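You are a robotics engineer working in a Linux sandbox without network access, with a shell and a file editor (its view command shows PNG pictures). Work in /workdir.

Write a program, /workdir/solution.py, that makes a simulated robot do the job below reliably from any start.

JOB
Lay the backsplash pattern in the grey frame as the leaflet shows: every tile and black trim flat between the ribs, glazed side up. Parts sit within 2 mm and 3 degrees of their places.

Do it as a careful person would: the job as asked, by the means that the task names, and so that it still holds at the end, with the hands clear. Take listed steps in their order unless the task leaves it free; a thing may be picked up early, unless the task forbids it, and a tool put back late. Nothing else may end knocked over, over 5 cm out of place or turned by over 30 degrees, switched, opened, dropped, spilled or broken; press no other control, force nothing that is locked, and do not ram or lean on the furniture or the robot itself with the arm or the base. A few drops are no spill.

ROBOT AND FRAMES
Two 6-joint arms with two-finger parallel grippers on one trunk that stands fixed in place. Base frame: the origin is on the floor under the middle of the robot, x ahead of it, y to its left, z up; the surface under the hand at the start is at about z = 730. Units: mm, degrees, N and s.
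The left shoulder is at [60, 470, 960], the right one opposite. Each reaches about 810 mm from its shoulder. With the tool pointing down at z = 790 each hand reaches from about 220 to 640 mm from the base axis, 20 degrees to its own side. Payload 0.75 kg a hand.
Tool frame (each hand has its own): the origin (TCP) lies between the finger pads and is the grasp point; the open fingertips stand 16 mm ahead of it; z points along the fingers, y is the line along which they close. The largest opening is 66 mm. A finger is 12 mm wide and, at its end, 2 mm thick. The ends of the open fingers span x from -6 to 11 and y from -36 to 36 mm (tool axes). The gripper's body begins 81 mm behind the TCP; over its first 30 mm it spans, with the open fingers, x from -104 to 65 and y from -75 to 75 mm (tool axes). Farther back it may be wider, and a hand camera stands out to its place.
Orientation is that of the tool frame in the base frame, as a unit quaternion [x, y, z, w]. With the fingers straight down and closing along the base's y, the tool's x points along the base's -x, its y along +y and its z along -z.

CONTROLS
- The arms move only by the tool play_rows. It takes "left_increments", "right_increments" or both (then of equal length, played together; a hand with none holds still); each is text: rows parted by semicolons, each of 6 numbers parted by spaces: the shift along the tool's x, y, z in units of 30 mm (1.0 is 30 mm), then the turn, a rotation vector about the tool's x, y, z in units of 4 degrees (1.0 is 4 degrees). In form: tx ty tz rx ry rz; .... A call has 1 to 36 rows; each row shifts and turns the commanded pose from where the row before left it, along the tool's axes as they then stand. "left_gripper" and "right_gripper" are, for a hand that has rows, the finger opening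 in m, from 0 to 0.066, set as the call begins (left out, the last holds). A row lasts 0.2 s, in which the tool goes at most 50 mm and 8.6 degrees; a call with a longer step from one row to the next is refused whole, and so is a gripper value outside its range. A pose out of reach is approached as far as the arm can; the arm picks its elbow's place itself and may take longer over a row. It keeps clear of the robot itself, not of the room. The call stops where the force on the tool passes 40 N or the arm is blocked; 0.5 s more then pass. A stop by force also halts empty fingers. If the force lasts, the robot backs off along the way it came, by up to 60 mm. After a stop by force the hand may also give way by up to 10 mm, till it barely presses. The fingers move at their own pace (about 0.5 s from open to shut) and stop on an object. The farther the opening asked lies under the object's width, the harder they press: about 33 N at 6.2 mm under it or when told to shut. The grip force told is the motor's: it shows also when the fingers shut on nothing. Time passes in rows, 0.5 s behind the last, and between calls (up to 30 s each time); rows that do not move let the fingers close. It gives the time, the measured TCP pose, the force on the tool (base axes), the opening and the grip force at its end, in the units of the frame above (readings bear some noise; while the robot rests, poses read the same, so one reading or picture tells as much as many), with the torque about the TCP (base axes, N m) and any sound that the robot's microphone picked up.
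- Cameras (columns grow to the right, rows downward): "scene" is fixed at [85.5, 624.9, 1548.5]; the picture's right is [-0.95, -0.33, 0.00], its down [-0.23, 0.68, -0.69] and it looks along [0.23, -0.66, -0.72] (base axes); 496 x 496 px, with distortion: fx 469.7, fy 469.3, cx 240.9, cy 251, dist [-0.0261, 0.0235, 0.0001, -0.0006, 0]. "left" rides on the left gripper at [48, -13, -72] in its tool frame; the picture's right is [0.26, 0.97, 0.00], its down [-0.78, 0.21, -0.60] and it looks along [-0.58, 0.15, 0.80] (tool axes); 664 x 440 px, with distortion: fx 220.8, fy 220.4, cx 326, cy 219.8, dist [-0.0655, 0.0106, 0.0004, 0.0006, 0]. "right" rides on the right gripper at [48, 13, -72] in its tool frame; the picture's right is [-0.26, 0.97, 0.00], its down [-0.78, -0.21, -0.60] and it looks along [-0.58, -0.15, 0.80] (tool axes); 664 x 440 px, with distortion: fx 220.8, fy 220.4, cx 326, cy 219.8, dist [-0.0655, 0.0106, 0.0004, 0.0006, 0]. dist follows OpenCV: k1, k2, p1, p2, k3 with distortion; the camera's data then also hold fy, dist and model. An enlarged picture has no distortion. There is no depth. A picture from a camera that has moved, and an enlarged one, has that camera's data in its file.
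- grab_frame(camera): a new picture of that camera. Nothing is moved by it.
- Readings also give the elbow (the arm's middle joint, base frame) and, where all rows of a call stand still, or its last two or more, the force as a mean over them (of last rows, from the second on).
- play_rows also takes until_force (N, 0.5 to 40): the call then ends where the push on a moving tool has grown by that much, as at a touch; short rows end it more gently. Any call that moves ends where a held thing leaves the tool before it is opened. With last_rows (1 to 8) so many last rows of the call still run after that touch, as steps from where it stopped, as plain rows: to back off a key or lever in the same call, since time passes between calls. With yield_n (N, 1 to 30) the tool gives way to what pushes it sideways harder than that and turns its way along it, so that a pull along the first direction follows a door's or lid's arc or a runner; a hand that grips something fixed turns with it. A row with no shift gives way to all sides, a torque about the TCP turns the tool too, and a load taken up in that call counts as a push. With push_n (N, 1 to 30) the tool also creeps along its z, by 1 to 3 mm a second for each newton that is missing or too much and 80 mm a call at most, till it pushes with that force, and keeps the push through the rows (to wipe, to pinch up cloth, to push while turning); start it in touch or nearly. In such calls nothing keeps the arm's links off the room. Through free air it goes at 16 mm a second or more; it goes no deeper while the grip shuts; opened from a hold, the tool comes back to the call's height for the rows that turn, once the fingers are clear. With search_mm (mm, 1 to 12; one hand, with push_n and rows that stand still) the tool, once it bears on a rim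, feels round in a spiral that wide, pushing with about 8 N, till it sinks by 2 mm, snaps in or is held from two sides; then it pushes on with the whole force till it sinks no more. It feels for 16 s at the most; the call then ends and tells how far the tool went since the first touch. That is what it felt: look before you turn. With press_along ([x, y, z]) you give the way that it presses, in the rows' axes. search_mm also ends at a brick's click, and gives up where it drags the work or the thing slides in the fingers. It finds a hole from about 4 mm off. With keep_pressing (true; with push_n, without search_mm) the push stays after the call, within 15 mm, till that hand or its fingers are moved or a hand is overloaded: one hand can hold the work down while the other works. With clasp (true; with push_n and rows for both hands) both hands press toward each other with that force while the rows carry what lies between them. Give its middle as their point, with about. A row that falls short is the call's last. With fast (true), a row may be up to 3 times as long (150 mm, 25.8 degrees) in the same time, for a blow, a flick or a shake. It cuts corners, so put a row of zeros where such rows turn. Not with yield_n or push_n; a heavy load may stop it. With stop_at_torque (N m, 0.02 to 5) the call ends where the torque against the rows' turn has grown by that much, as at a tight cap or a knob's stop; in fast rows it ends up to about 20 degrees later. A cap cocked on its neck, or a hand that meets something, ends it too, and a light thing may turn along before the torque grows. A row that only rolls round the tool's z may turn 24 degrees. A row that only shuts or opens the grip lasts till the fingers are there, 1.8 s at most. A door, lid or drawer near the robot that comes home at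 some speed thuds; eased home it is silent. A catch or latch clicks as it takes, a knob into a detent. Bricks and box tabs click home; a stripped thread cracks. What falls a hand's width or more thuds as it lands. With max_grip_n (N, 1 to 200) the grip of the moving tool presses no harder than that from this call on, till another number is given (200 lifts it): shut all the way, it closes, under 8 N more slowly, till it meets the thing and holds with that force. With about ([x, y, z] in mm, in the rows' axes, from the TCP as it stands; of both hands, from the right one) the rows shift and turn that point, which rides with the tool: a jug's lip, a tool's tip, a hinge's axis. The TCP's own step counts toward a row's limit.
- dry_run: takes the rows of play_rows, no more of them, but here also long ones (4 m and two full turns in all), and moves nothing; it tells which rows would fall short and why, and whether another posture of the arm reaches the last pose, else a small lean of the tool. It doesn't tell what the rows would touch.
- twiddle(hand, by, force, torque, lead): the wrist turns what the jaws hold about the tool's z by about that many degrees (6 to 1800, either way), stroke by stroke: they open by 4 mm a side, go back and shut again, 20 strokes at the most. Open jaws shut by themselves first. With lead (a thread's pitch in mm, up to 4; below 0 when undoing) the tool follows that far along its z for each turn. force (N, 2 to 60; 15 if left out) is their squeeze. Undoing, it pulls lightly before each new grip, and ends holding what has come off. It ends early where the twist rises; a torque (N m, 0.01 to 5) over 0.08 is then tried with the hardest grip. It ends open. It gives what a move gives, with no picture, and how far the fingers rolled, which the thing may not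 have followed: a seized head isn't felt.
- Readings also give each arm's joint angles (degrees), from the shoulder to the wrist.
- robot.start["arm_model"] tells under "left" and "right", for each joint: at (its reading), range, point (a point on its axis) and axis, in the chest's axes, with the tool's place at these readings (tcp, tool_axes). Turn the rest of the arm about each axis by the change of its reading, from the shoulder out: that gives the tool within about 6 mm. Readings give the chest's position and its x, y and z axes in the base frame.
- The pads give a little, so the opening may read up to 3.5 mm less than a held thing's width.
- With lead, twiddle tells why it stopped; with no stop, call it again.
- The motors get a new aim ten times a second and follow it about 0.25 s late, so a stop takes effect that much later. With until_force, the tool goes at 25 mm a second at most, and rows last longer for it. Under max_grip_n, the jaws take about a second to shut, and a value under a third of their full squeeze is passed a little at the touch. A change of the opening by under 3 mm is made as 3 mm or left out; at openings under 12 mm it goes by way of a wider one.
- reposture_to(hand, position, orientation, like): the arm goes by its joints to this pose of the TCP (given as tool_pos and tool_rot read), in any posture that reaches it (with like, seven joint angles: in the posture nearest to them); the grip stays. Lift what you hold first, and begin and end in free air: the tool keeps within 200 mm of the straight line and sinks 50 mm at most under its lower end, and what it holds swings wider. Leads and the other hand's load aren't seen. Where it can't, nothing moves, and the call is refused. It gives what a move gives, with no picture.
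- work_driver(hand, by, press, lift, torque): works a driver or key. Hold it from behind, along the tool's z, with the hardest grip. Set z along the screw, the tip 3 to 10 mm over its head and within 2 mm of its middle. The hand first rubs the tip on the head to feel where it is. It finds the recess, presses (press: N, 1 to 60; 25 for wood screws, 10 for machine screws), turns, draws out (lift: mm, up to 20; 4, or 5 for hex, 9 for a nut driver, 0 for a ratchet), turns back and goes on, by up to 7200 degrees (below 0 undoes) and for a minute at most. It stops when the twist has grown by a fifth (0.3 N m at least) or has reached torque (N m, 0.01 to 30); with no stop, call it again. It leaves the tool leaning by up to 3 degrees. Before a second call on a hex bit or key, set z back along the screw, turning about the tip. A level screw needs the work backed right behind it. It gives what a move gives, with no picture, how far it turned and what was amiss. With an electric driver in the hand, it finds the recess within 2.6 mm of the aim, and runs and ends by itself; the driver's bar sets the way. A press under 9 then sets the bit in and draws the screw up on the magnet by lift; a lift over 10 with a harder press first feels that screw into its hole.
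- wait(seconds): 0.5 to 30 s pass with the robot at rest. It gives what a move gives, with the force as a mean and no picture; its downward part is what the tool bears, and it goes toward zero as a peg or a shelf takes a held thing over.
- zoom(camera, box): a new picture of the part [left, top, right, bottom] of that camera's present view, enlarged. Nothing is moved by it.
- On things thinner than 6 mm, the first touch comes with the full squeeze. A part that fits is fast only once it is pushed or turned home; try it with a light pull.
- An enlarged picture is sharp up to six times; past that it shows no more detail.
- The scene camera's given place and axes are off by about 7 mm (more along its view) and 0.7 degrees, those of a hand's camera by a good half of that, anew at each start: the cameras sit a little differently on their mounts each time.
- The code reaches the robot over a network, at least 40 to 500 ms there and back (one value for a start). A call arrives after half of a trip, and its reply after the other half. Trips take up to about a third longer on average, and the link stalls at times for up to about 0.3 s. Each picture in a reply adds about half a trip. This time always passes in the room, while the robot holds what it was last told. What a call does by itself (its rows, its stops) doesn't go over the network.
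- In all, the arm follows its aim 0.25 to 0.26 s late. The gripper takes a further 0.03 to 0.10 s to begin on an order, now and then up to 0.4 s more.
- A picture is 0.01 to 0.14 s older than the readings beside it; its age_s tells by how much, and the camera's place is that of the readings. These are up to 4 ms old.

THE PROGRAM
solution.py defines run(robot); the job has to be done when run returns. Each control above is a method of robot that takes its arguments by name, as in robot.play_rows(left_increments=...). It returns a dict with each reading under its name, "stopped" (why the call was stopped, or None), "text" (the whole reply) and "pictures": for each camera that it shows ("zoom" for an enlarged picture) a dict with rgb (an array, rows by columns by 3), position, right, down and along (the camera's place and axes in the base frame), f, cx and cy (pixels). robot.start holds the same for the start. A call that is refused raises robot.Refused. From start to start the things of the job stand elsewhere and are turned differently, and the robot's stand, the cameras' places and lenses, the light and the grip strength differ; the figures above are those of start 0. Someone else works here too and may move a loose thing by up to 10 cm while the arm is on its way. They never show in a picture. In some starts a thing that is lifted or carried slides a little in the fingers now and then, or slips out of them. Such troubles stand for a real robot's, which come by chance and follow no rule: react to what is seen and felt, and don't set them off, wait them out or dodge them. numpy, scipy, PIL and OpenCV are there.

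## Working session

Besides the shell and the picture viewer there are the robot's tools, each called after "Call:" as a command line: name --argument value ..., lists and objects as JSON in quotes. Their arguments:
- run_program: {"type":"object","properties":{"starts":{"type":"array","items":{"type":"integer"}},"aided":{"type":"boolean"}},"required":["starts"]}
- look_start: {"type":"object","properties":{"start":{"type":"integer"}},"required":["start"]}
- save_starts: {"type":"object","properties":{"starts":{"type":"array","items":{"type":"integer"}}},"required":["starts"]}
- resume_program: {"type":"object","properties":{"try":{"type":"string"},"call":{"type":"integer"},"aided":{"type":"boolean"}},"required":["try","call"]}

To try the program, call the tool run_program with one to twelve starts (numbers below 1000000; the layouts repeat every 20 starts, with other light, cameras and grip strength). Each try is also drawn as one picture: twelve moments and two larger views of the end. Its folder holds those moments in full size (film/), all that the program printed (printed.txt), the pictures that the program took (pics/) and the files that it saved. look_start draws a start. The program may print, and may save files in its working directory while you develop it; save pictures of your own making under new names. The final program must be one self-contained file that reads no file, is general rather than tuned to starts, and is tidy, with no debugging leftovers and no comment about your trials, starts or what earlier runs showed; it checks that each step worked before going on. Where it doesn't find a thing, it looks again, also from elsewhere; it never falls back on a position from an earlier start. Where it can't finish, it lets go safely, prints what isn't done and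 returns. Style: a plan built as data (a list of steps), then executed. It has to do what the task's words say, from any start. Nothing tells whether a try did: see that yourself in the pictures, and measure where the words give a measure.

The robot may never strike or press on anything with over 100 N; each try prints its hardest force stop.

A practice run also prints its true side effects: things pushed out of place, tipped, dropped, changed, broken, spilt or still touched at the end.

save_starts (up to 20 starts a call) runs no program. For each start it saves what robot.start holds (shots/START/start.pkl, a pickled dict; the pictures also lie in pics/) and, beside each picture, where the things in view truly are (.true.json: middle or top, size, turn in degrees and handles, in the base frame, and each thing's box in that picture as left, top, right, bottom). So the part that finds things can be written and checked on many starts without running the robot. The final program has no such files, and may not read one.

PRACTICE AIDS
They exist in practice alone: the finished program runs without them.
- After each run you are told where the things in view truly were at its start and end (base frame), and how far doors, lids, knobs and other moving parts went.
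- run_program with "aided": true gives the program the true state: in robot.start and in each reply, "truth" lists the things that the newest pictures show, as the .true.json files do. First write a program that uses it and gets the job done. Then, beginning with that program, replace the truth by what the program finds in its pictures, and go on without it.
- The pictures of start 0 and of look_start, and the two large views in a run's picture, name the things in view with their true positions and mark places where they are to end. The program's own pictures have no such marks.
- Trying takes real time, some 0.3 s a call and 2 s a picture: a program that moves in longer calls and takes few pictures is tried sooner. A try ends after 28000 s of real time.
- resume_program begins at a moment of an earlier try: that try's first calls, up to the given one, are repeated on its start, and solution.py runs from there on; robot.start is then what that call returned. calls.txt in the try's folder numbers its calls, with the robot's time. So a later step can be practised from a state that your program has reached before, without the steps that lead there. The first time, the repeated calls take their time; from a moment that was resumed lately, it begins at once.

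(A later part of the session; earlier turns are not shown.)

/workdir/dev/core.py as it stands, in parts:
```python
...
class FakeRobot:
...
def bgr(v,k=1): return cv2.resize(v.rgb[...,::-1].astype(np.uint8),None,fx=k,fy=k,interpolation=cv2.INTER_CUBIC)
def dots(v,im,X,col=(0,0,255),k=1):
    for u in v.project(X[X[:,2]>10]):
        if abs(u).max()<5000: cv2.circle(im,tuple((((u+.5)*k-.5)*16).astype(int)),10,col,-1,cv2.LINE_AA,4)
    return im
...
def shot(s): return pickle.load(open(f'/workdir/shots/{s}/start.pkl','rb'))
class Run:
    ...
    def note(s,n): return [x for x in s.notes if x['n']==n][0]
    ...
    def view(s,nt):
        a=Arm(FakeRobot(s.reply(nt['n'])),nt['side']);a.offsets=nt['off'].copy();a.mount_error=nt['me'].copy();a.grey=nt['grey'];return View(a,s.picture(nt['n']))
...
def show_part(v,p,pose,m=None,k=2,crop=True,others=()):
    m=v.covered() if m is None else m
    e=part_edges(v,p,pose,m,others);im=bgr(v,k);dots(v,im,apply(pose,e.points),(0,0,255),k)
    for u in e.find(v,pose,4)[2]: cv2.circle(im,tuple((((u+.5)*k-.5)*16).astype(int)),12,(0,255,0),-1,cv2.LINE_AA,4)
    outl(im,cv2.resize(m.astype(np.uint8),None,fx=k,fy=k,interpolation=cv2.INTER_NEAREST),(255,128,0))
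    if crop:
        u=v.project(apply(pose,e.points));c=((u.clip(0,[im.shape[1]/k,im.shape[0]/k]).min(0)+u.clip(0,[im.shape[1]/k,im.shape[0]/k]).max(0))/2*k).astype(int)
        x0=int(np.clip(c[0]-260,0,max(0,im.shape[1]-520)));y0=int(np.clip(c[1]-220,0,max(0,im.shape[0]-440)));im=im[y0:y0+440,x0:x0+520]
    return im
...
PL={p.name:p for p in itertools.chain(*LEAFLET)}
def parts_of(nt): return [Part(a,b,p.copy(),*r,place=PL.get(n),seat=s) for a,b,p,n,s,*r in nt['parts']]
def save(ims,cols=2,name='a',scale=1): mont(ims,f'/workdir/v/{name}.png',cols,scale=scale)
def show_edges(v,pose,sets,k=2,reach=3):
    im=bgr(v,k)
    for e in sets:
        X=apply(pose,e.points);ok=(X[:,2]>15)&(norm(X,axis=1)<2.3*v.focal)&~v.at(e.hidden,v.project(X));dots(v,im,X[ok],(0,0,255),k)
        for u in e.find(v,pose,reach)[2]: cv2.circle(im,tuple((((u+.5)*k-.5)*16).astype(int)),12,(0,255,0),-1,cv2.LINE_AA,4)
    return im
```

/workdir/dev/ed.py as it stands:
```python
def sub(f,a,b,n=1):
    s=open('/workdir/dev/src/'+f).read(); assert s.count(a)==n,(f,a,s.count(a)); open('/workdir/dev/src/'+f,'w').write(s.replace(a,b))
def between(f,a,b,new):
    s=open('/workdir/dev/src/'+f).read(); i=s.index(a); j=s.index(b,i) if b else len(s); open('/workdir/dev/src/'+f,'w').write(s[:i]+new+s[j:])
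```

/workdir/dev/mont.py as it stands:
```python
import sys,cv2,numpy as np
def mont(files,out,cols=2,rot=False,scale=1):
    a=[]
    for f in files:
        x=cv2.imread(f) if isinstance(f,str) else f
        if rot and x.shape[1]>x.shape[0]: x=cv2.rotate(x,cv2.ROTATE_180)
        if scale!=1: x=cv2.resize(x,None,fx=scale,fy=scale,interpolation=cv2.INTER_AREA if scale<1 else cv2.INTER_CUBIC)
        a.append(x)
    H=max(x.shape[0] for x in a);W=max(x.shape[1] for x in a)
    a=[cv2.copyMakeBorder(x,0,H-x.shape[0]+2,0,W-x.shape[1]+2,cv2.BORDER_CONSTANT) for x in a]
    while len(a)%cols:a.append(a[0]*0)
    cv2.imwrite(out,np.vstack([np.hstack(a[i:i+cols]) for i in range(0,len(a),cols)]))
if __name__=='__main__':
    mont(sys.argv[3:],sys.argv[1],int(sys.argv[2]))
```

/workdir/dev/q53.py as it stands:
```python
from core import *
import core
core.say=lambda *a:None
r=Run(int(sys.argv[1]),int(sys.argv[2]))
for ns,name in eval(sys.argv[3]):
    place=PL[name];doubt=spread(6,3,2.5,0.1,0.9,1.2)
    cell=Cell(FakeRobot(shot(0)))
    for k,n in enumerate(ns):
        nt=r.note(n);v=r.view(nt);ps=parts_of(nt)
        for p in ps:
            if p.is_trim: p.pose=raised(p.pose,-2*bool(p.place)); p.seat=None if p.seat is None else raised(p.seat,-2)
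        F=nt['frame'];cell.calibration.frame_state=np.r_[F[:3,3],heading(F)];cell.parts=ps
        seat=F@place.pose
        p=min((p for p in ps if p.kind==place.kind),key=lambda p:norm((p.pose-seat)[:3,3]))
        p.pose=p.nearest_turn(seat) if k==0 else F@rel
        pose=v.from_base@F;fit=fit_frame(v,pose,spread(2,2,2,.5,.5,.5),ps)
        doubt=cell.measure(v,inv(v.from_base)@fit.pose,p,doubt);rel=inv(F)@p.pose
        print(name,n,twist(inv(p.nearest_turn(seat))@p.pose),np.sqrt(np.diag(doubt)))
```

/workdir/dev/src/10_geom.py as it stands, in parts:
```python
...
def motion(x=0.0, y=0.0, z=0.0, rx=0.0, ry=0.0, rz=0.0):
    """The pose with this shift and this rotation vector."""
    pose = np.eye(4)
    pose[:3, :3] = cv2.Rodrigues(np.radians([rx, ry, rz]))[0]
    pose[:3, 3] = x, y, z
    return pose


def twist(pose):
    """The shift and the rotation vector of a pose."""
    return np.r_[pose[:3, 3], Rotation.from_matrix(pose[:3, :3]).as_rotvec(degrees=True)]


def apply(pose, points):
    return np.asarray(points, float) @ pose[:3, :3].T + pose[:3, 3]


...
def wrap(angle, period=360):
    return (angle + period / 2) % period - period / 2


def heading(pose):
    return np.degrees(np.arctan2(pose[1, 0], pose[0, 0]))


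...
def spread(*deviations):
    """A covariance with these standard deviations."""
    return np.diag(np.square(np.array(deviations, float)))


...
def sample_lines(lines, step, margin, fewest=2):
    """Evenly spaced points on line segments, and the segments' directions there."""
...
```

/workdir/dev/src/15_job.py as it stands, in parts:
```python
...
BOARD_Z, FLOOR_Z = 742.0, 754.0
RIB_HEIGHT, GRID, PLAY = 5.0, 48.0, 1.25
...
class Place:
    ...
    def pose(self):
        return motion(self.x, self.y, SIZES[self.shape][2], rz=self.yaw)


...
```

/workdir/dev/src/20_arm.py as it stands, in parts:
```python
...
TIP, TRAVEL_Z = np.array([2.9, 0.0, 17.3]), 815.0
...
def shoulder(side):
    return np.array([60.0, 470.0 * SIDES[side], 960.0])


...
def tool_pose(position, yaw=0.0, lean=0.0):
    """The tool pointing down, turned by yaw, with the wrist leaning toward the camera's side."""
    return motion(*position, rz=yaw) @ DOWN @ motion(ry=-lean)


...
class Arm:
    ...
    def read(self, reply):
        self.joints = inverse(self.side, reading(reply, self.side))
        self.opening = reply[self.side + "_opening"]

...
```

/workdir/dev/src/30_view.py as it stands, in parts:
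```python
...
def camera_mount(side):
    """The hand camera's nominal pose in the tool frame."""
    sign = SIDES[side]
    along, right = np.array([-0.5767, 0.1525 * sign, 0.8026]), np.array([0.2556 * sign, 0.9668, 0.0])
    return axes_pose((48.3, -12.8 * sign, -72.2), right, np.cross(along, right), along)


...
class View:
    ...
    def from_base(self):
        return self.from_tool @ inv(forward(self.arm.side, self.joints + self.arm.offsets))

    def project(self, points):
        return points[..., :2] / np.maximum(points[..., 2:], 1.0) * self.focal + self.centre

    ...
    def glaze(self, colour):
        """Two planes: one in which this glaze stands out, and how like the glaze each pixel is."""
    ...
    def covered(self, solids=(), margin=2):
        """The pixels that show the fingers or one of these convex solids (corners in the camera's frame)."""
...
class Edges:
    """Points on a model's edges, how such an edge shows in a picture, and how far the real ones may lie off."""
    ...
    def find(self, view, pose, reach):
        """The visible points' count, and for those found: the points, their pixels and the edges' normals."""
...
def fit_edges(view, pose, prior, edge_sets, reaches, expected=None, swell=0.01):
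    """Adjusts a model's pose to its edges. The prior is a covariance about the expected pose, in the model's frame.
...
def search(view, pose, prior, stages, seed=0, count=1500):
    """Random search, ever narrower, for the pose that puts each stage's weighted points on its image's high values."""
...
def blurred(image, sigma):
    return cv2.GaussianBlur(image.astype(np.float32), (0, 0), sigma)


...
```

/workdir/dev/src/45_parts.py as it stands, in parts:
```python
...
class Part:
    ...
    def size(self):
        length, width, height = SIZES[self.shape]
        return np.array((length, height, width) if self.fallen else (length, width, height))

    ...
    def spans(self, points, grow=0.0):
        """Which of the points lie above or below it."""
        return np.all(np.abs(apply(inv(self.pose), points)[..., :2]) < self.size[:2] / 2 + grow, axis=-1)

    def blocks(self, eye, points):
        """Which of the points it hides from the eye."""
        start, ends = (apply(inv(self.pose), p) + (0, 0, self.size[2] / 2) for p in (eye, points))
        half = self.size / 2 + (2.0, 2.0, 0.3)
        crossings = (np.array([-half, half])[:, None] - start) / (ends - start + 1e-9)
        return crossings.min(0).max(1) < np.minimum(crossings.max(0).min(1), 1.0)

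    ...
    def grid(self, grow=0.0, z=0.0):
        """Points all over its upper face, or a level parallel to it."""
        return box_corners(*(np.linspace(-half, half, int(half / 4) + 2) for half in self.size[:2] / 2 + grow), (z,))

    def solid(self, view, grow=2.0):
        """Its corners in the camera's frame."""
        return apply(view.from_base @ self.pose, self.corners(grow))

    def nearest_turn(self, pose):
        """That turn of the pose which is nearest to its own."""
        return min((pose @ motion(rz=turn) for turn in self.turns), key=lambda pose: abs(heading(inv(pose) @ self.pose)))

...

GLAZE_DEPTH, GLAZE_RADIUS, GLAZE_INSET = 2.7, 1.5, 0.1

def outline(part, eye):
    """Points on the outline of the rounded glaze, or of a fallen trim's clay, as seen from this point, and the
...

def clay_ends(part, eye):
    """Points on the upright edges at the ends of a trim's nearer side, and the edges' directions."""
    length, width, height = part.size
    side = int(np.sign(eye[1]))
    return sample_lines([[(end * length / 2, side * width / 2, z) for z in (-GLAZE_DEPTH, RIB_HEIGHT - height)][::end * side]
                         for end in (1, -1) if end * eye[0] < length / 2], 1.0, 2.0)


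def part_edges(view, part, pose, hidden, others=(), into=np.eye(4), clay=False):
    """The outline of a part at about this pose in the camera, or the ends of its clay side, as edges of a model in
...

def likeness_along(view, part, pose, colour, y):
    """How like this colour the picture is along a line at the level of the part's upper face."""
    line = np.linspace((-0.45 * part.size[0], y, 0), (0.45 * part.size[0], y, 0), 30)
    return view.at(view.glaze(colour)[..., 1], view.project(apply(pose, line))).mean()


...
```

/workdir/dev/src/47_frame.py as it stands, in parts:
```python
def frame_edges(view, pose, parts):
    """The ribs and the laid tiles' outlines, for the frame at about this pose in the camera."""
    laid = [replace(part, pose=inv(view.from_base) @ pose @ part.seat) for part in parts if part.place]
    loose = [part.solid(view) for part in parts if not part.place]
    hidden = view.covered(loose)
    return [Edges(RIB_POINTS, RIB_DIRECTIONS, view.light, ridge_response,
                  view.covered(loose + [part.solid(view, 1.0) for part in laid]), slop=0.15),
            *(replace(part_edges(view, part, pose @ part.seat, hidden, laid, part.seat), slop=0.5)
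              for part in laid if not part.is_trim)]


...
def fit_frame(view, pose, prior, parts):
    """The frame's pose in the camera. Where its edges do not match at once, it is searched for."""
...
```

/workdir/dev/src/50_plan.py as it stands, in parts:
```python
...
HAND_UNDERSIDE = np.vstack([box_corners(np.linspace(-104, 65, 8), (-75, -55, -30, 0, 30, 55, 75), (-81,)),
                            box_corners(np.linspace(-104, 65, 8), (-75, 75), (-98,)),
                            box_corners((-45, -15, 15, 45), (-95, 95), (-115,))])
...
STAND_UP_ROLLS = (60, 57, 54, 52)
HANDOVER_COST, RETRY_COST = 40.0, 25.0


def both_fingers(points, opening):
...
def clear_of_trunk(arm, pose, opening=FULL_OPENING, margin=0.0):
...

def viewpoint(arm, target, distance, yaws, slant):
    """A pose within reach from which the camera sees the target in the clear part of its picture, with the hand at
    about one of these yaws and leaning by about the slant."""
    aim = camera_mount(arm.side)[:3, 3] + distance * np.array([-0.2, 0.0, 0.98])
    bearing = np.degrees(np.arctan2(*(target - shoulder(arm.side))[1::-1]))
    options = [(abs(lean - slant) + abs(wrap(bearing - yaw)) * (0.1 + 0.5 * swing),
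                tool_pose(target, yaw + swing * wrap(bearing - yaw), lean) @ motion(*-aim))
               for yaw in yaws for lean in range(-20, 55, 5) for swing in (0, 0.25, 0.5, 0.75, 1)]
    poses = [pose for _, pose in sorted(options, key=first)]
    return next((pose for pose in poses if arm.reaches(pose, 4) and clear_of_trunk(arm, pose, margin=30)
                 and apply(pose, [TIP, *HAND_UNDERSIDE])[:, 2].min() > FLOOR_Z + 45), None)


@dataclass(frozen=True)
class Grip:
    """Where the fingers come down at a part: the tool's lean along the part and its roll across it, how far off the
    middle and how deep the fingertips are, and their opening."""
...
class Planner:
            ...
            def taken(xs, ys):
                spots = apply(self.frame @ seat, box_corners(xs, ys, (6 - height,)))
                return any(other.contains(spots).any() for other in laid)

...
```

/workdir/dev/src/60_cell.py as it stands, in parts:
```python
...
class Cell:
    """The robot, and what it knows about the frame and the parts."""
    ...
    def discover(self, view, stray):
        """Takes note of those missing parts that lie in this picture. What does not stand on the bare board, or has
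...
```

View /workdir/v/a.png

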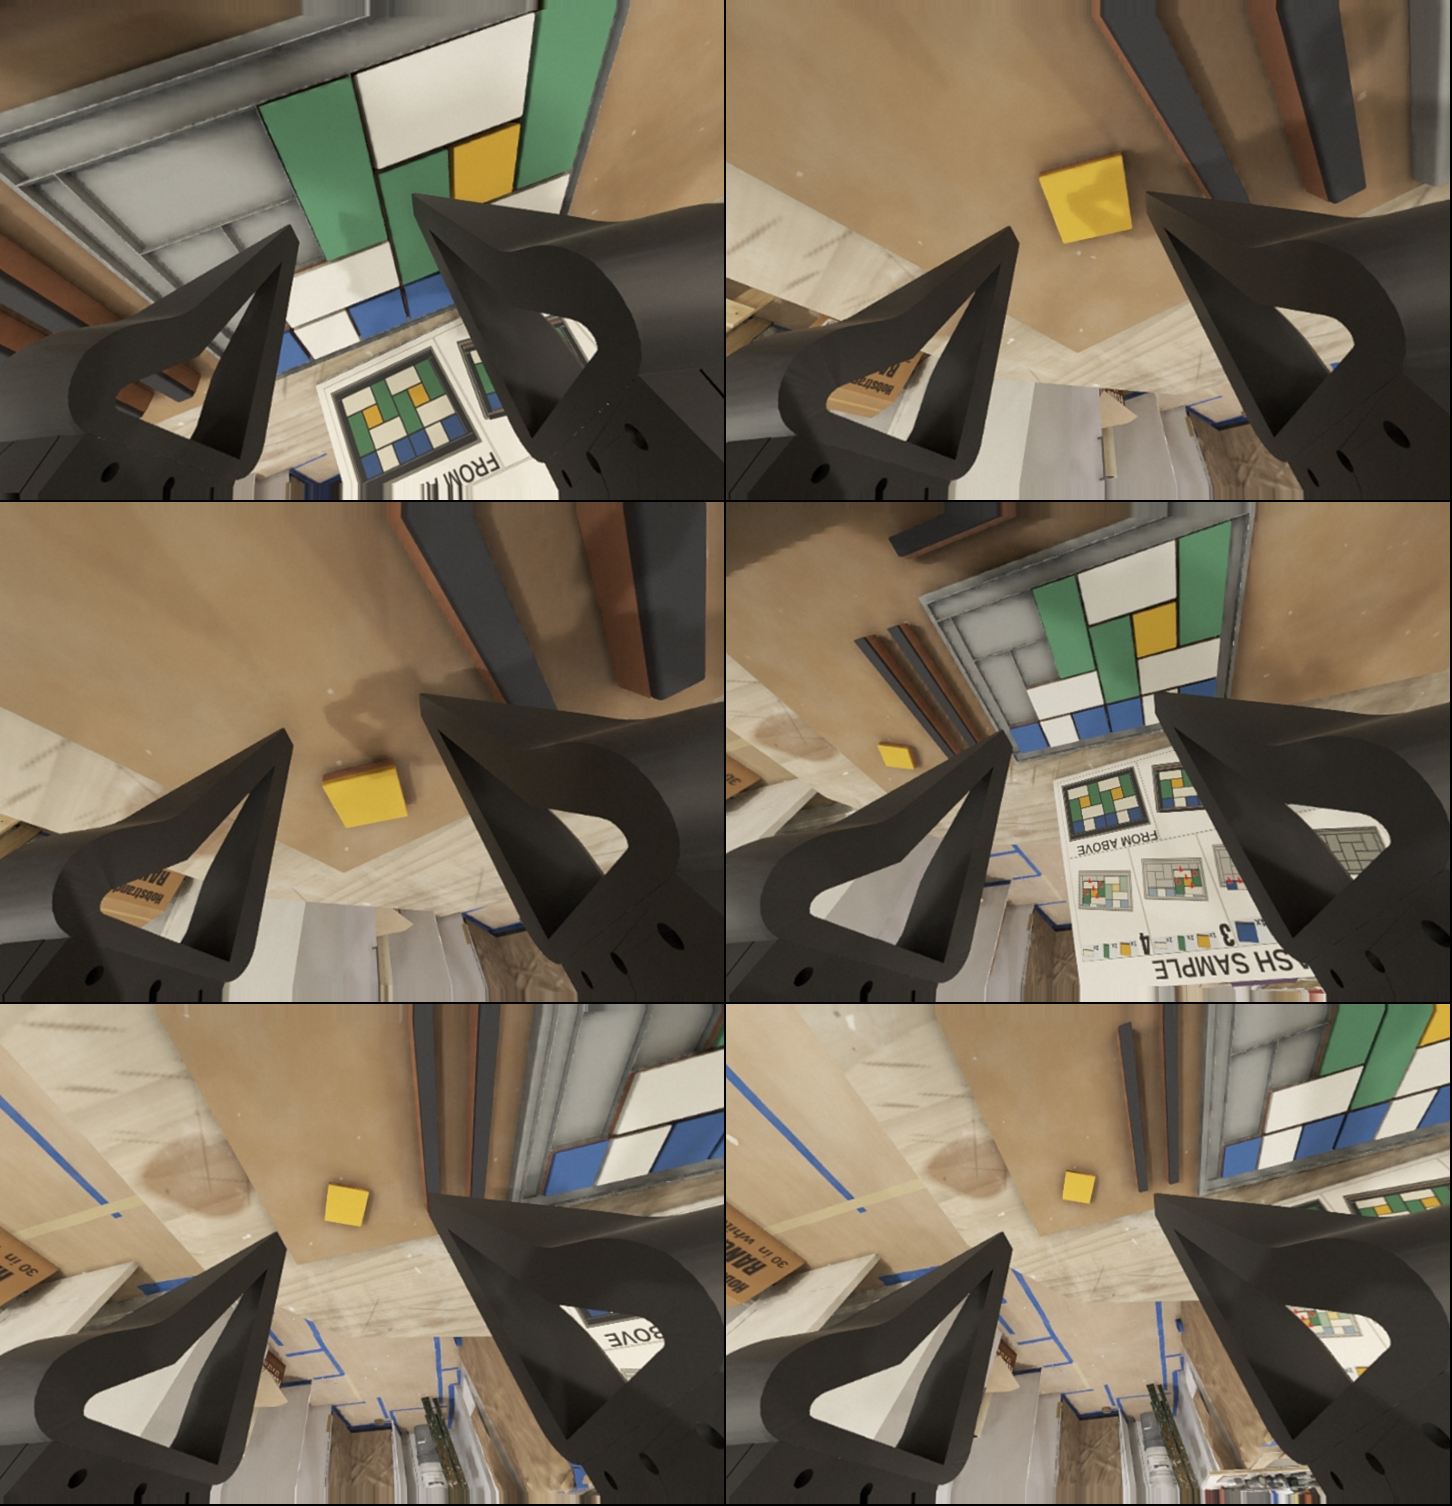

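```bash
cd /workdir/dev; cat > q54.py <<'E'
from core import *
import core
r=Run(int(sys.argv[1]),int(sys.argv[2]))
for n in eval(sys.argv[3]):
    nt=r.note(n);v=r.view(nt);cell=Cell(FakeRobot(shot(0)));cell.parts=parts_of(nt);F=nt['frame'];cell.calibration.frame_state=np.r_[F[:3,3],heading(F)];cell.first_frame=F
    print(n,dict(cell.missing))
    old=core.is_new
    def isn(view,part,fit,frame,known):
        x=old(view,part,fit,frame,known);print('   is_new',x,part.kind,part.fallen,twist(part.pose),round(fit.support,2),[(o.kind,twist(o.pose)[:3]) for o in known if o.colour==part.colour and o.spans(apply(part.pose,part.grid()),3).mean()>.2]);return x
    core.is_new=isn
    cell.inspect=lambda *a,**k:print('   inspect')
    cell.discover(v,True);core.is_new=old
E
python3 q54.py 22 0 "[392,394,396]"; grep -n "found" ../runs/022_start0/printed.txt | tail -3
```

```text
392 {('yellow', 'square'): 1}
   locate square [(np.float32(3.0), 84, 84, 0)] [-1.08  0.03 -0.29  0.01 -0.02  0.65]
   is_new True ('yellow', 'square') 0 [ 464.66 -415.18  753.71    0.03    0.    154.37] 1.0 []
   inspect
      found yellow square 0 [ 464.66 -415.18  753.71    0.03    0.    154.37]
394 {('yellow', 'square'): 1}
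   locate square [(np.float32(3.0), 84, 84, 0)] [-0.95  0.22  0.01  0.   -0.    0.74]
   is_new True ('yellow', 'square') 0 [ 465.99 -415.08  754.01    0.      0.    154.29] 1.0 []
   inspect
      found yellow square 0 [ 465.99 -415.08  754.01    0.      0.    154.29]
396 {('yellow', 'square'): 1}
   locate square [(np.float32(3.0), 84, 84, 0)] [-0.69 -0.01 -0.02 -0.   -0.01 -0.11]
   is_new True ('yellow', 'square') 0 [ 466.32 -415.46  753.98    0.01   -0.    154.22] 1.0 []
   inspect
      found yellow square 0 [ 466.32 -415.46  753.98    0.01   -0.    154.22]
56:      found black short trim 0 [ 399.16 -319.34  761.83   -0.      0.03    0.49]
58:      found black short trim 0 [ 398.99 -273.2   761.85   -0.      0.03    0.49]
238:      found white long 0 [455.61 200.53 758.74  -5.61 -22.39 144.57]
```

```bash
cd /workdir/dev; cat > q55.py <<'E'
from core import *
r=Run(int(sys.argv[1]),int(sys.argv[2]));ims=[]
for n in eval(sys.argv[3]):
    nt=r.note(n);v=r.view(nt);ps=parts_of(nt);place=PL[sys.argv[4]];F=nt['frame']
    p=min((p for p in ps if p.kind==place.kind),key=lambda p:norm((p.pose-F@place.pose)[:3,3]));p.pose=p.nearest_turn(F@place.pose)
    fit=fit_frame(v,v.from_base@F,spread(2,2,2,.5,.5,.5),ps);pose=fit.pose@inv(F)@p.pose
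    es=[part_edges(v,p,pose,v.covered(),ps,clay=c) for c in (0,1)]
    im=show_edges(v,pose,es,k=5,reach=5)
    for e in (1,-1):
        u=(v.project(apply(pose,[(e*p.size[0]/2,0,-8)]))[0]*5).astype(int);x0,y0=np.clip(u-180,0,None)
        ims.append(cv2.resize(im[y0:y0+360,x0:x0+360],(360,360)))
        g=cv2.resize(v.glaze('clay')[...,1],None,fx=5,fy=5)[y0:y0+360,x0:x0+360];ims.append(cv2.resize(np.dstack([g*255]*3).astype(np.uint8),(360,360)))
save(ims,4)
E
python3 q55.py 22 16 "[627,629]" "right trim"
```

```text
(no output)
```

View /workdir/v/a.png

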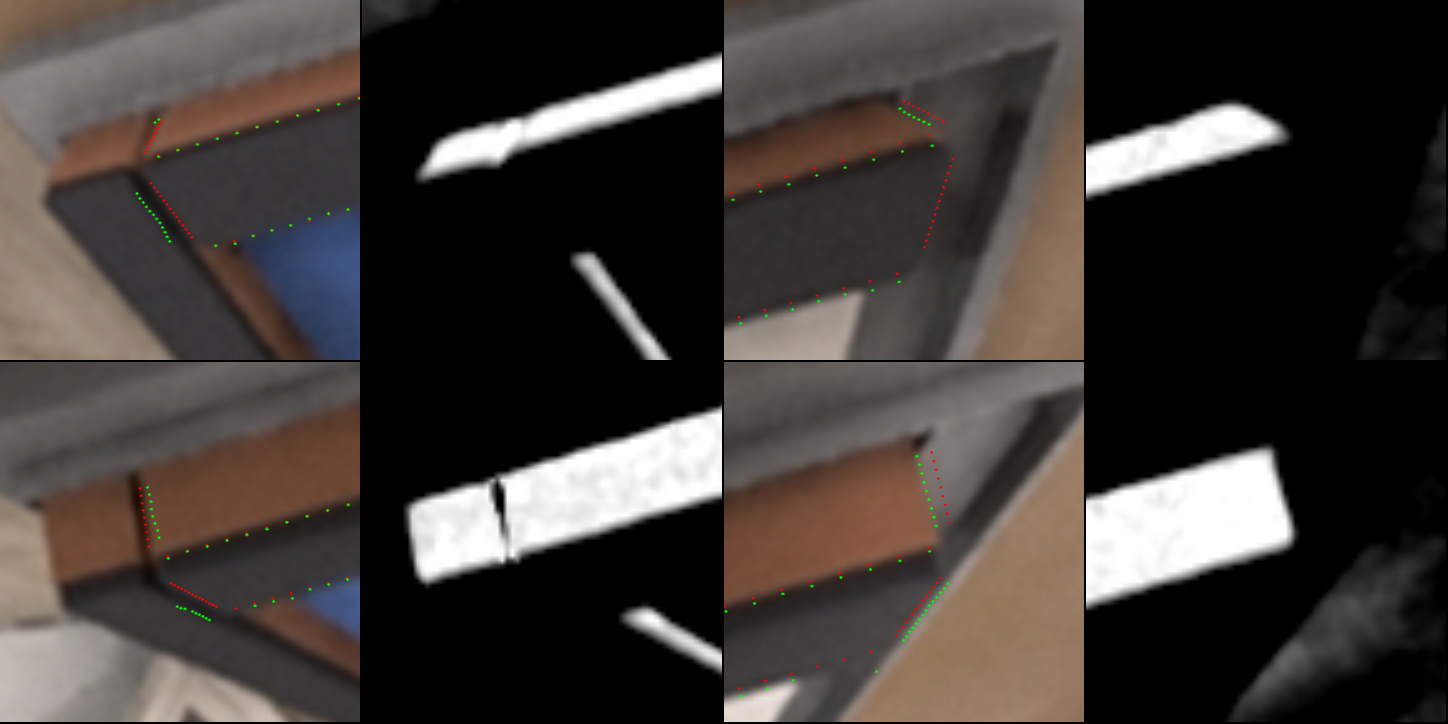

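```bash
cd /workdir/dev; python3 - <<'E'
from ed import *
between('45_parts.py','def clay_ends(','def likeness_along(','''def visible_edges(part, eye):
    """The part's edges as seen from this point: for each colour that they bound, points and directions. A trim's
    black ends merge with shadows, so where its clay side shows, the ends of that are taken."""
    points, directions = outline(part, eye)
    (length, width, height), side = part.size, int(np.sign(eye[1]))
    if part.face != "black" or abs(eye[1]) < 0.27 * eye[2] + width / 2:
        return [(part.face, points, directions)]
    ends = [[(end * (length / 2 - CLAY_INSET), side * width / 2, z) for z in (-GLAZE_DEPTH, RIB_HEIGHT - height)][::end * side]
            for end in (1, -1) if end * eye[0] < length / 2]
    lengthwise = np.abs(directions[:, 0]) > 0.5
    return [("black", points[lengthwise], directions[lengthwise]), ("clay", *sample_lines(ends, 0.7, 2.0))]


def part_edges(view, part, pose, hidden, others=(), into=np.eye(4)):
    """The edges of a part at about this pose in the camera, as those of a model in which it has the pose into."""
    camera = inv(view.from_base)
    for colour, points, directions in visible_edges(part, inv(pose)[:3, 3]):
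        in_base, shown = apply(camera @ pose, points), np.ones(len(points), bool)
        for other in others:
            if other is not part:
                shown &= ~other.blocks(camera[:3, 3], in_base)
        yield Edges(apply(into, points[shown]), directions[shown] @ into[:3, :3].T, view.glaze(colour),
                    glaze_response, hidden)


def fit_part(view, part, pose, prior, others):
    """The part's pose in the camera, from a guess with this covariance. Against others of its colour it has no edge."""
    hidden = view.covered([other.solid(view, 0.0) for other in others if other.face == part.face], margin=1)
    hidden, eye = hidden | view.covered(), inv(pose)[:3, 3]
    points, directions = (values[::2] for values in outline(part, eye))
    outward = np.cross(directions, eye - points) * 2.5 / view.focal
    glaze = (view.glaze(part.face)[..., 1] - 0.5) * ~hidden
    rim = np.vstack([points - outward, points + outward]), np.repeat([1.0, -0.8], len(points))
    stages = [(width, [(blurred(glaze, blur), *rim)]) for width, blur in ((1, 5), (0.5, 3), (0.25, 2), (0.1, 1.5))]
    fits = []
    for start, first_reaches in ((pose, (5, 4)), (search(view, pose, prior, stages, count=400), (10, 6))):
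        for reaches in (first_reaches, (4, 3, 2)):
            edges = list(part_edges(view, part, start, hidden, others))
            fit = fit_edges(view, start, prior, edges, reaches, pose, swell=0.7 if part.is_trim else 0.01)
            start = fit.pose
        fits.append(fit)
    return max(fits, key=lambda fit: fit.agreeing)


''')
sub('45_parts.py','GLAZE_DEPTH, GLAZE_RADIUS, GLAZE_INSET = 2.7, 1.5, 0.1','GLAZE_DEPTH, GLAZE_RADIUS, GLAZE_INSET, CLAY_INSET = 2.7, 1.5, 0.1, 0.8')
sub('47_frame.py','''            *(replace(part_edges(view, part, pose @ part.seat, hidden, laid, part.seat), slop=0.5)
              for part in laid if not part.is_trim)]''','''            *(replace(edges, slop=0.5) for part in laid if not part.is_trim
              for edges in part_edges(view, part, pose @ part.seat, hidden, laid, part.seat))]''')
between('50_plan.py','def viewpoint(','@dataclass(frozen=True)\nclass Grip','''def viewpoint(arm, target, distance, yaws, slant):
    """A pose within reach from which the camera sees the target in the clear part of its picture, with the hand at
    about one of these yaws and leaning by about the slant. It backs off as far as it must to stay above the parts."""
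    bearing = np.degrees(np.arctan2(*(target - shoulder(arm.side))[1::-1]))
    options = [(abs(lean - slant) + abs(wrap(bearing - yaw)) * (0.1 + 0.5 * swing), yaw + swing * wrap(bearing - yaw), lean)
               for yaw in yaws for lean in range(-20, 55, 5) for swing in (0, 0.25, 0.5, 0.75, 1)]
    for _, yaw, lean in sorted(options):
        pose = tool_pose(target, yaw, lean) @ motion(*-camera_mount(arm.side)[:3, 3] - distance * LINE_OF_SIGHT)
        lacking = max(0.0, FLOOR_Z + 45 - apply(pose, [TIP, *HAND_UNDERSIDE])[:, 2].min())
        pose = pose @ motion(*lacking / (pose[2, :3] @ LINE_OF_SIGHT) * LINE_OF_SIGHT)
        if arm.reaches(pose, 4) and clear_of_trunk(arm, pose, margin=30):
            return pose
    return None


''')
sub('50_plan.py','HANDOVER_COST, RETRY_COST = 40.0, 25.0\n','HANDOVER_COST, RETRY_COST = 40.0, 25.0\nLINE_OF_SIGHT = np.array([-0.2, 0.0, 0.98])\n')
s=open('core.py').read()
s=s.replace("e=part_edges(v,p,pose,m,others);im=bgr(v,k);dots(v,im,apply(pose,e.points),(0,0,255),k)\n    for u in e.find(v,pose,4)[2]: cv2.circle(im,tuple((((u+.5)*k-.5)*16).astype(int)),12,(0,255,0),-1,cv2.LINE_AA,4)",
"es=list(part_edges(v,p,pose,m,others));im=show_edges(v,pose,es,k,4);e=es[0]")
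open('core.py','w').write(s)
E
sed -i 's/if p.is_trim: p.pose=raised.*/pass/' q53.py
python3 q53.py 22 16 "[((627,629),'right trim'),((637,639),'right trim'),((815,817),'right trim')]" 2>&1 | tail -8
awk '/STEP green long tile at row 3, column 4/{f=1} f' ../runs/022_start13/printed.txt | sed 's/np.float[0-9]*//g' | grep -v "^   frame\|locate" | cut -c1-200 | head -90
```

```text
right trim 815 [ 0.91 -0.15  0.36  0.    0.31  0.43] [1.76 2.42 1.4  0.14 0.54 0.91]
Traceback (most recent call last):
  File "/workdir/dev/q53.py", line 9, in <module>
    nt=r.note(n);v=r.view(nt);ps=parts_of(nt)
  File "/workdir/dev/core.py", line 21, in note
    def note(s,n): return [x for x in s.notes if x['n']==n][0]
                          ~~~~~~~~~~~~~~~~~~~~~~~~~~~~~~~~~^^^
IndexError: list index out of range
   STEP green long tile at row 3, column 4 lay left 38/0/0/5.0 call 437 (array([ 1, -1]), 13, 0, (3.5))
   part 132 132 moved [ 2.69 -1.29 -2.67 -0.23  0.05 -0.25] 569.0
   part 132 132 moved [-0.41 -0.08 -0.09 -0.03  0.06 -0.  ] 555.0
   grasp miss [ 0.88  0.94 -0.04 -0.11  0.04  0.08]
   [stopped] stopped in row 1 (left hand): the held thing left the tool; the commanded pose is now the measured one
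green long tile at row 3, column 4: the left arm stopped: stopped in row 1 (left hand): the held thing left the tool; the commanded pose is now the measured one
      found green long 0 [621.83 283.09 752.06  -0.08   0.06 178.04]
   survey missing {} 20
   STEP green long tile at row 3, column 4 lay left 38/0/0/5.0 call 458 (array([ 1, -1]), 13, 0, (3.5))
   part 132 132 moved [-0.12 -0.23  0.1  -0.34  0.06 -0.09] 498.0
   part 132 132 moved [-0.39  0.22  0.13  0.04  0.    0.09] 400.0
   grasp miss [ 0.49 -1.68 -0.87  0.3  -0.01  0.43]
   held 104 104 moved [ 0.13 -0.14 -0.51 -0.15 -0.18  0.16] 44.1
   [stopped] stopped in row 7 (left hand): the held thing left the tool; the commanded pose is now the measured one
green long tile at row 3, column 4: the left arm stopped on its way: stopped in row 7 (left hand): the held thing left the tool; the commanded pose is now the measured one
      found green long 0 [581.49 220.91 761.6  -29.58  -0.23   0.28]
   survey missing {} 20
   STEP green long tile at row 3, column 4 put_down left 0/0/0/5.0 call 481 
   part 123 123 moved [ 1.16  0.15 -0.25 -1.19  0.34 -0.12] 322.0
   part 124 124 moved [-0.13 -0.3   0.31  0.14  0.21  0.04] 468.0
   grasp miss [-1.74  6.57  0.77 -0.07 -0.36 -0.79]
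green long tile at row 3, column 4: the fingers did not come down beside the part
      found green long 0 [581.09 220.46 761.89 -30.37  -0.19   0.22]
   survey missing {} 20
   STEP green long tile at row 3, column 4 put_down left 22/0/-25/5.0 call 507 
   part 127 127 moved [ 0.15 -0.16  0.14 -1.44  0.1  -0.12] 184.0
   part 131 131 moved [-0.57 -0.01  0.22  0.03  0.01  0.02] 195.0
   grasp miss [ 2.99  1.8   0.23 -0.31  0.3  -0.2 ]
green long tile at row 3, column 4: the fingers did not get hold of the part
   survey missing {('green', 'long'): 1} 19
   STEP green long tile at row 3, column 4 lay left 22/0/0/5.0 call 679 (array([1, 1]), 10, 0, (3.5))
   part 132 132 moved [ 4.81 -0.73 -3.68 -0.21  0.22  0.02] 378.0
   part 132 132 moved [-0.18  0.18 -0.05 -0.16  0.03 -0.03] 546.0
   grasp miss [-0.16 -0.49  0.13  0.02  0.05  0.03]
   held 109 109 moved [-0.03 -0.1  -0.42 -0.2  -0.15  0.06] 44.1
   held 86 86 moved [ 0.03  0.05 -0.04  0.36 -0.01  0.15] 44.1
green long tile at row 3, column 4: the frame is no longer where it was seen
      found green long 0 [625.75 363.53 750.75  -0.09   0.11   0.23]
   survey missing {('green', 'long'): 1} 19
   STEP green long tile at row 3, column 4 lay left 38/0/0/5.0 call 853 (array([ 1, -1]), 13, 0, (3.5))
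   part 132 132 moved [-0.58  0.3  -0.77 -0.31  0.1  -0.09] 542.0
   part 132 132 moved [-0.22 -0.14  0.14  0.15  0.    0.04] 514.0
   grasp miss [-1.18 -0.22  0.84 -0.19 -0.18 -0.22]
   held 106 106 moved [-0.18 -0.07 -0.3  -0.25 -0.16 -0.11] 44.1
   held 70 71 moved [ 0.   -0.03 -0.01  0.16  0.01  0.13] 44.1
   gap above [3.22 0.04 9.73]
   held 72 72 moved [ 0.08  0.02 -0.01 -0.12 -0.09 -0.12] 44.1
   gap landed [ 5.28 -0.34  1.19] [-0.46  0.3  -0.28] [ 0.05 -0.04 -1.45 -0.32  0.3   0.37]
   gap [ 2.82  0.34 -0.67] aimed [ 2.28 -0.54  0.8 ] [0.16 0.28 0.15] [ 0.   -0.5  -1.06  0.39 -0.16  0.49]
   gap [ 1.05  0.18 -0.3 ] aimed [-0.18 -0.2  -0.17] [ 0.24  0.15 -0.04] [ 0.08 -0.18 -1.52  0.25 -0.02  0.48]
   gap [ 0.93  0.02 -0.35] aimed [-0.7 -0.2  0.2] [ 0.33  0.13 -0.26] [ 0.1  -0.03 -1.89  0.25  0.22  0.28]
   gap [ 0.87  0.45 -1.63] aimed [-1.5  -0.2   0.15] [-0.12  0.55  0.29] [ 0.06 -0.18 -1.63 -0.45 -0.01  0.55]
   gap [ 0.88  0.57 -1.87] aimed [-2.3  -0.2  -1.13] [0.39 0.39 0.27] [ 0.24 -0.33 -1.24  0.35 -0.59  0.67]
   gap [ 1.24  0.64 -2.82] aimed [-0.2  -0.7  -1.37] [ 0.35  0.15 -0.02] [ 0.07 -2.01 -1.19  0.12  0.21  0.65]
   gap [ 1.23  0.53 -2.97] aimed [-0.7  -0.2  -2.32] [-0.09  0.54  0.16] [ 0.01 -0.04 -1.69 -0.41 -0.    0.66]
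   gap [ 1.24  0.56 -3.1 ] aimed [-1.5  -0.2  -2.47] [0.43 0.38 0.15] [ 0.19 -0.34 -1.19  0.38 -0.55  0.48]
   held 72 72 moved [ 0.04  0.07  0.17 -0.2  -2.67 -0.04] 44.1
   gap seated [ 0.78  0.54 -0.74]
   SEAT green long tile at row 3, column 4 [0.23 0.05 0.24] [-0.21 -0.01  0.01 -0.12 -0.22 -0.05] [0.47 0.42 0.44 0.72 0.32 0.24] TRUE [0. 0. 0.] yaw 0 tilt 0 frame [555.0, 41.0] -90.0
checkpoint 14 call 889
   STEP yellow square tile at row 3, column 5 lay right 22/0/0/5.0 call 889 (array([ 1, -1]), 13, 0, (3.5))
   part 84 84 moved [ 1.34 -0.74 -0.67  0.16 -0.68  0.45] 247.0
   part 84 84 moved [-0.03 -0.26 -0.26  0.09 -0.3  -0.08] 276.0
   grasp miss [ 0.98  1.1  -0.87 -0.12  0.32  0.02]
   held 63 63 moved [ 1.91  0.39  0.67  0.3  -0.53  0.05] 44.1
   held 63 63 moved [ 0.01  0.04 -0.02 -0.    0.12 -0.03] 44.1
   gap above [4.88 2.84 8.26]
   held 64 64 moved [-0.    0.02 -0.   -0.26 -0.15 -0.08] 44.1
   gap landed [3.41 3.12 1.47] [ 0.25 -0.31  0.03] [ 0.2  -0.15 -2.   -0.69  0.36  0.74]
   gap [2.34 1.94 0.59] aimed [0.41 0.12 0.8 ] [ 0.25 -0.07  0.01] [-0.06 -0.19 -2.07  0.07  0.49  0.05]
   gap [1.05 1.49 1.02] aimed [-0.66 -0.7   0.8 ] [ 0.37 -0.2   0.05] [-0.07 -0.1  -2.23  0.09  0.73  0.02]
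   gap [0.75 1.39 1.02] aimed [-0.7 -0.7  0.8] [ 0.37 -0.2   0.05] [-0.04 -0.13 -2.17  0.07  0.7   0.06]
   gap [0.45 1.49 0.52] aimed [-1.5 -1.5  0.8] [ 0.37 -0.2   0.05] [-0.14 -0.24 -2.04  0.12  0.68 -0.07]
   gap [ 2.06 -0.1   0.32] aimed [-0.2 -2.3  0.8] [0.09 0.28 0.17] [-0.03 -2.31 -0.42 -0.2  -0.12  0.5 ]
   gap [0.17 1.17 2.36] aimed [-0.7 -0.3  0.8] [ 0.17  0.03 -0.12] [ 0.04 -0.32 -1.41 -0.48 -0.19  0.45]
   gap [0.56 0.66 0.86] aimed [-0.2 -0.7  0.8] [ 0.17  0.03 -0.13] [ 0.05 -2.32 -0.35 -0.47 -0.28  0.11]
   held 63 63 moved [-0.15  0.05  0.13  0.17  0.22  0.11] 44.1
   gap seated [0.43 0.72 0.94]
   SEAT yellow square tile at row 3, column 5 [0.47 0.07 1.28] [-0.44 -0.04  1.04  0.24  0.36 -0.08] [0.49 0.43 0.62 1.32 0.79 0.51] TRUE [0. 0. 0.] yaw 0 tilt 0 frame [555.0, 41.0] -90.0
checkpoint 15 call 918
Could not lay the green long tile at row 2, column 6: there is no such part within reach. Not done: lay the green long tile at row 2, column 6, lay the white long tile at row 4, column 5, lay the far 
calls 920 real s 1587 robot s 1610.6
```

```bash
cd /workdir/dev; grep -n -B4 -A3 "the frame is no longer" ../runs/022_start13/printed.txt | cut -c1-150; python3 - <<'E'
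from core import *
r=Run(22,13)
ns=[n for n in r.notes if 679<n['n']<700];print([(n['n'],n['tag']) for n in ns])
nt=[n for n in ns if n['tag']=='hover'][0];v=r.view(nt);ps=parts_of(nt);pose=v.from_base@nt['frame']
save([show_edges(v,pose,frame_edges(v,pose,ps),2)],1)
E
```

```text
530-   grasp miss [-0.16 -0.49  0.13  0.02  0.05  0.03]
531-   held 109 109 moved [-0.03 -0.1  -0.42 -0.2  -0.15  0.06] 44.1
532-   held 86 86 moved [ 0.03  0.05 -0.04  0.36 -0.01  0.15] 44.1
533-   frame left 506 519 moved [ 4.33  9.54 -0.65 -0.14  0.37 -0.03]
534:green long tile at row 3, column 4: the frame is no longer where it was seen
535-   frame left 1220 1239 moved [ 4.01  9.73 -0.07 -0.09  0.19  0.04]
536-   frame left 226 236 moved [ 0.45  0.64 -2.54  0.14  0.14  0.01]
537-   locate long [(np.float32(2.86), 114, 132, 0)] [ 1.21 -0.1  -0.93 -0.    0.03 -0.14]
[(682, 'pick'), (684, 'pick'), (694, 'lifted'), (696, 'hover')]
```

View /workdir/v/a.png

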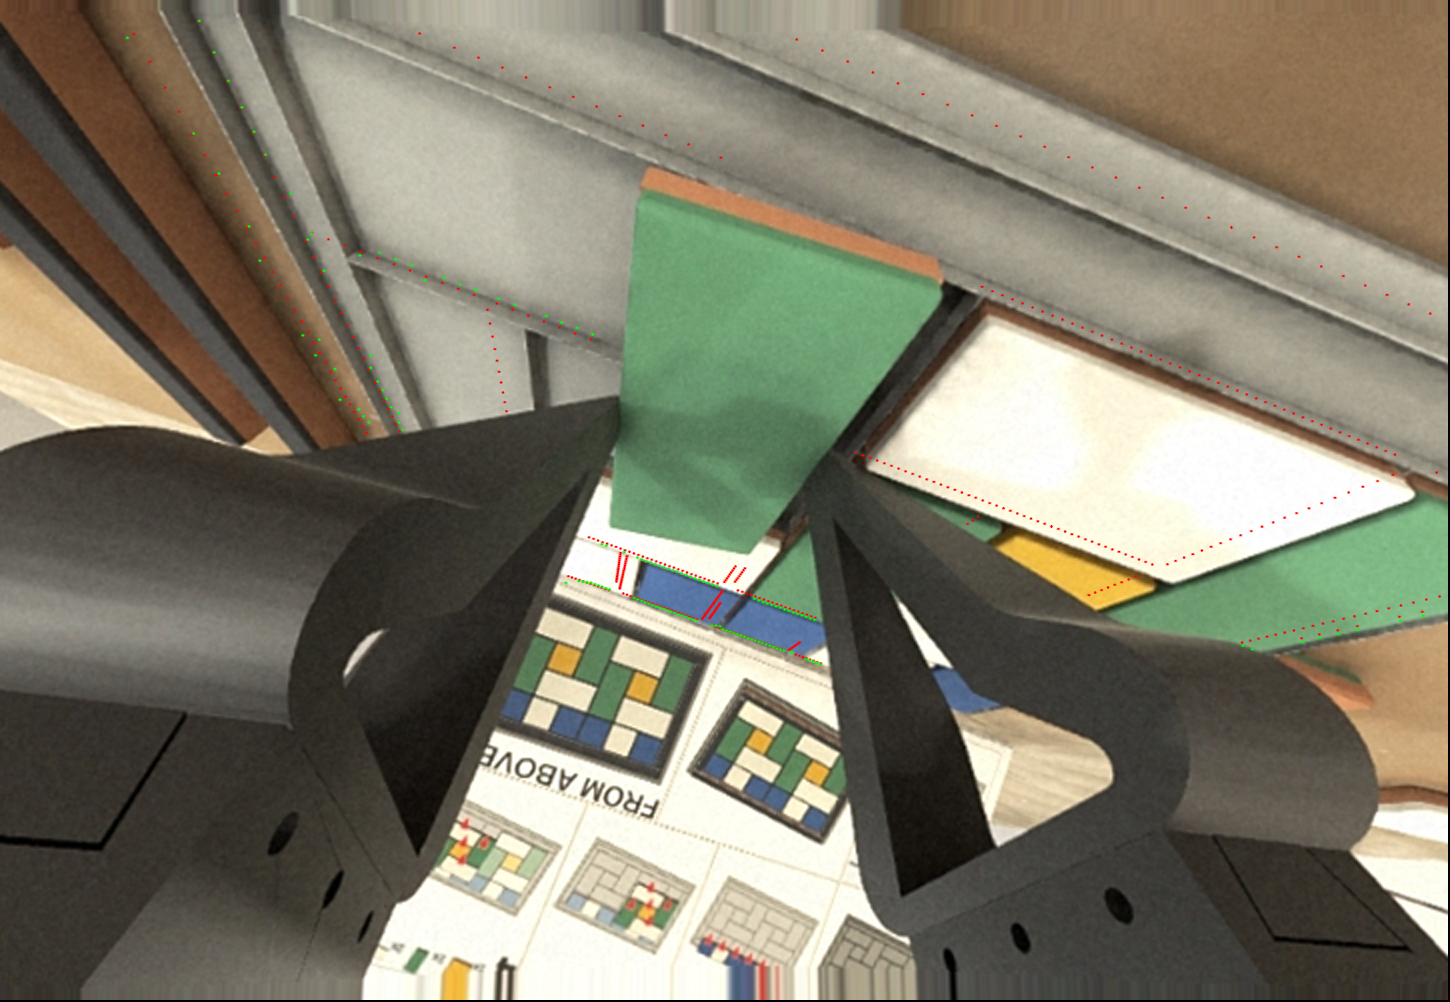

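```bash
cd /workdir/dev; sed -n 395,528p ../runs/022_start13/printed.txt | grep "frame" | awk '{s=$0; gsub(/[\[\]]/," ",s); n=split(s,a," "); if (a[6]^2+a[7]^2>4) print NR": "$0}' | cut -c1-120; python3 - <<'E'
from core import *
r=Run(22,13);last=None
for nt in r.notes:
    if 430<nt['n']<720:
        f=twist(nt['frame'])[[0,1,2,5]]
        if last is None or norm(f-last)>0.8: print(nt['n'],nt['tag'],nt['side'],f,nt['off'],np.sqrt(np.diag(nt['cov']))[:4]);last=f
E
```

```text
75:    frame right 952 976 moved [ 0.1  -2.14 -1.26 -0.38  0.17 -0.  ]
86:    frame right 245 311 moved [ 0.77  2.79 -2.4  -0.2   0.41  0.74]
87:    frame right 338 467 moved [-1.88 -4.16  1.96 -0.83  1.06 -0.22]
90:    frame right 252 300 moved [-1.35 -8.39  4.45 -1.42  0.57 -0.69]
91:    frame right 101 112 moved [-3.6  -4.55 -6.37  0.07  0.2   0.09]
432 seated left [555.97  43.22 752.26   0.1 ] [-0.79  0.01  0.7   3.15 -1.1  -1.15] [0.38 0.42 0.67 0.05]
671 at right [556.15  45.18 752.28   0.82] [-0.48  0.13 -0.28  1.86 -0.22  0.8 ] [0.88 0.85 0.42 0.34]
673 at right [555.99  44.4  752.32   0.32] [-0.47  0.12 -0.26  1.86 -0.23  0.8 ] [0.86 0.89 0.42 0.26]
682 pick left [551.26  33.63 752.34   0.27] [-0.73  0.16  0.46  2.92 -0.84 -1.15] [1.46 1.23 0.42 0.21]
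704 at left [555.44  43.35 752.31   0.3 ] [-0.75  0.16  0.46  2.97 -0.85 -1.14] [0.85 0.97 0.42 0.12]
```

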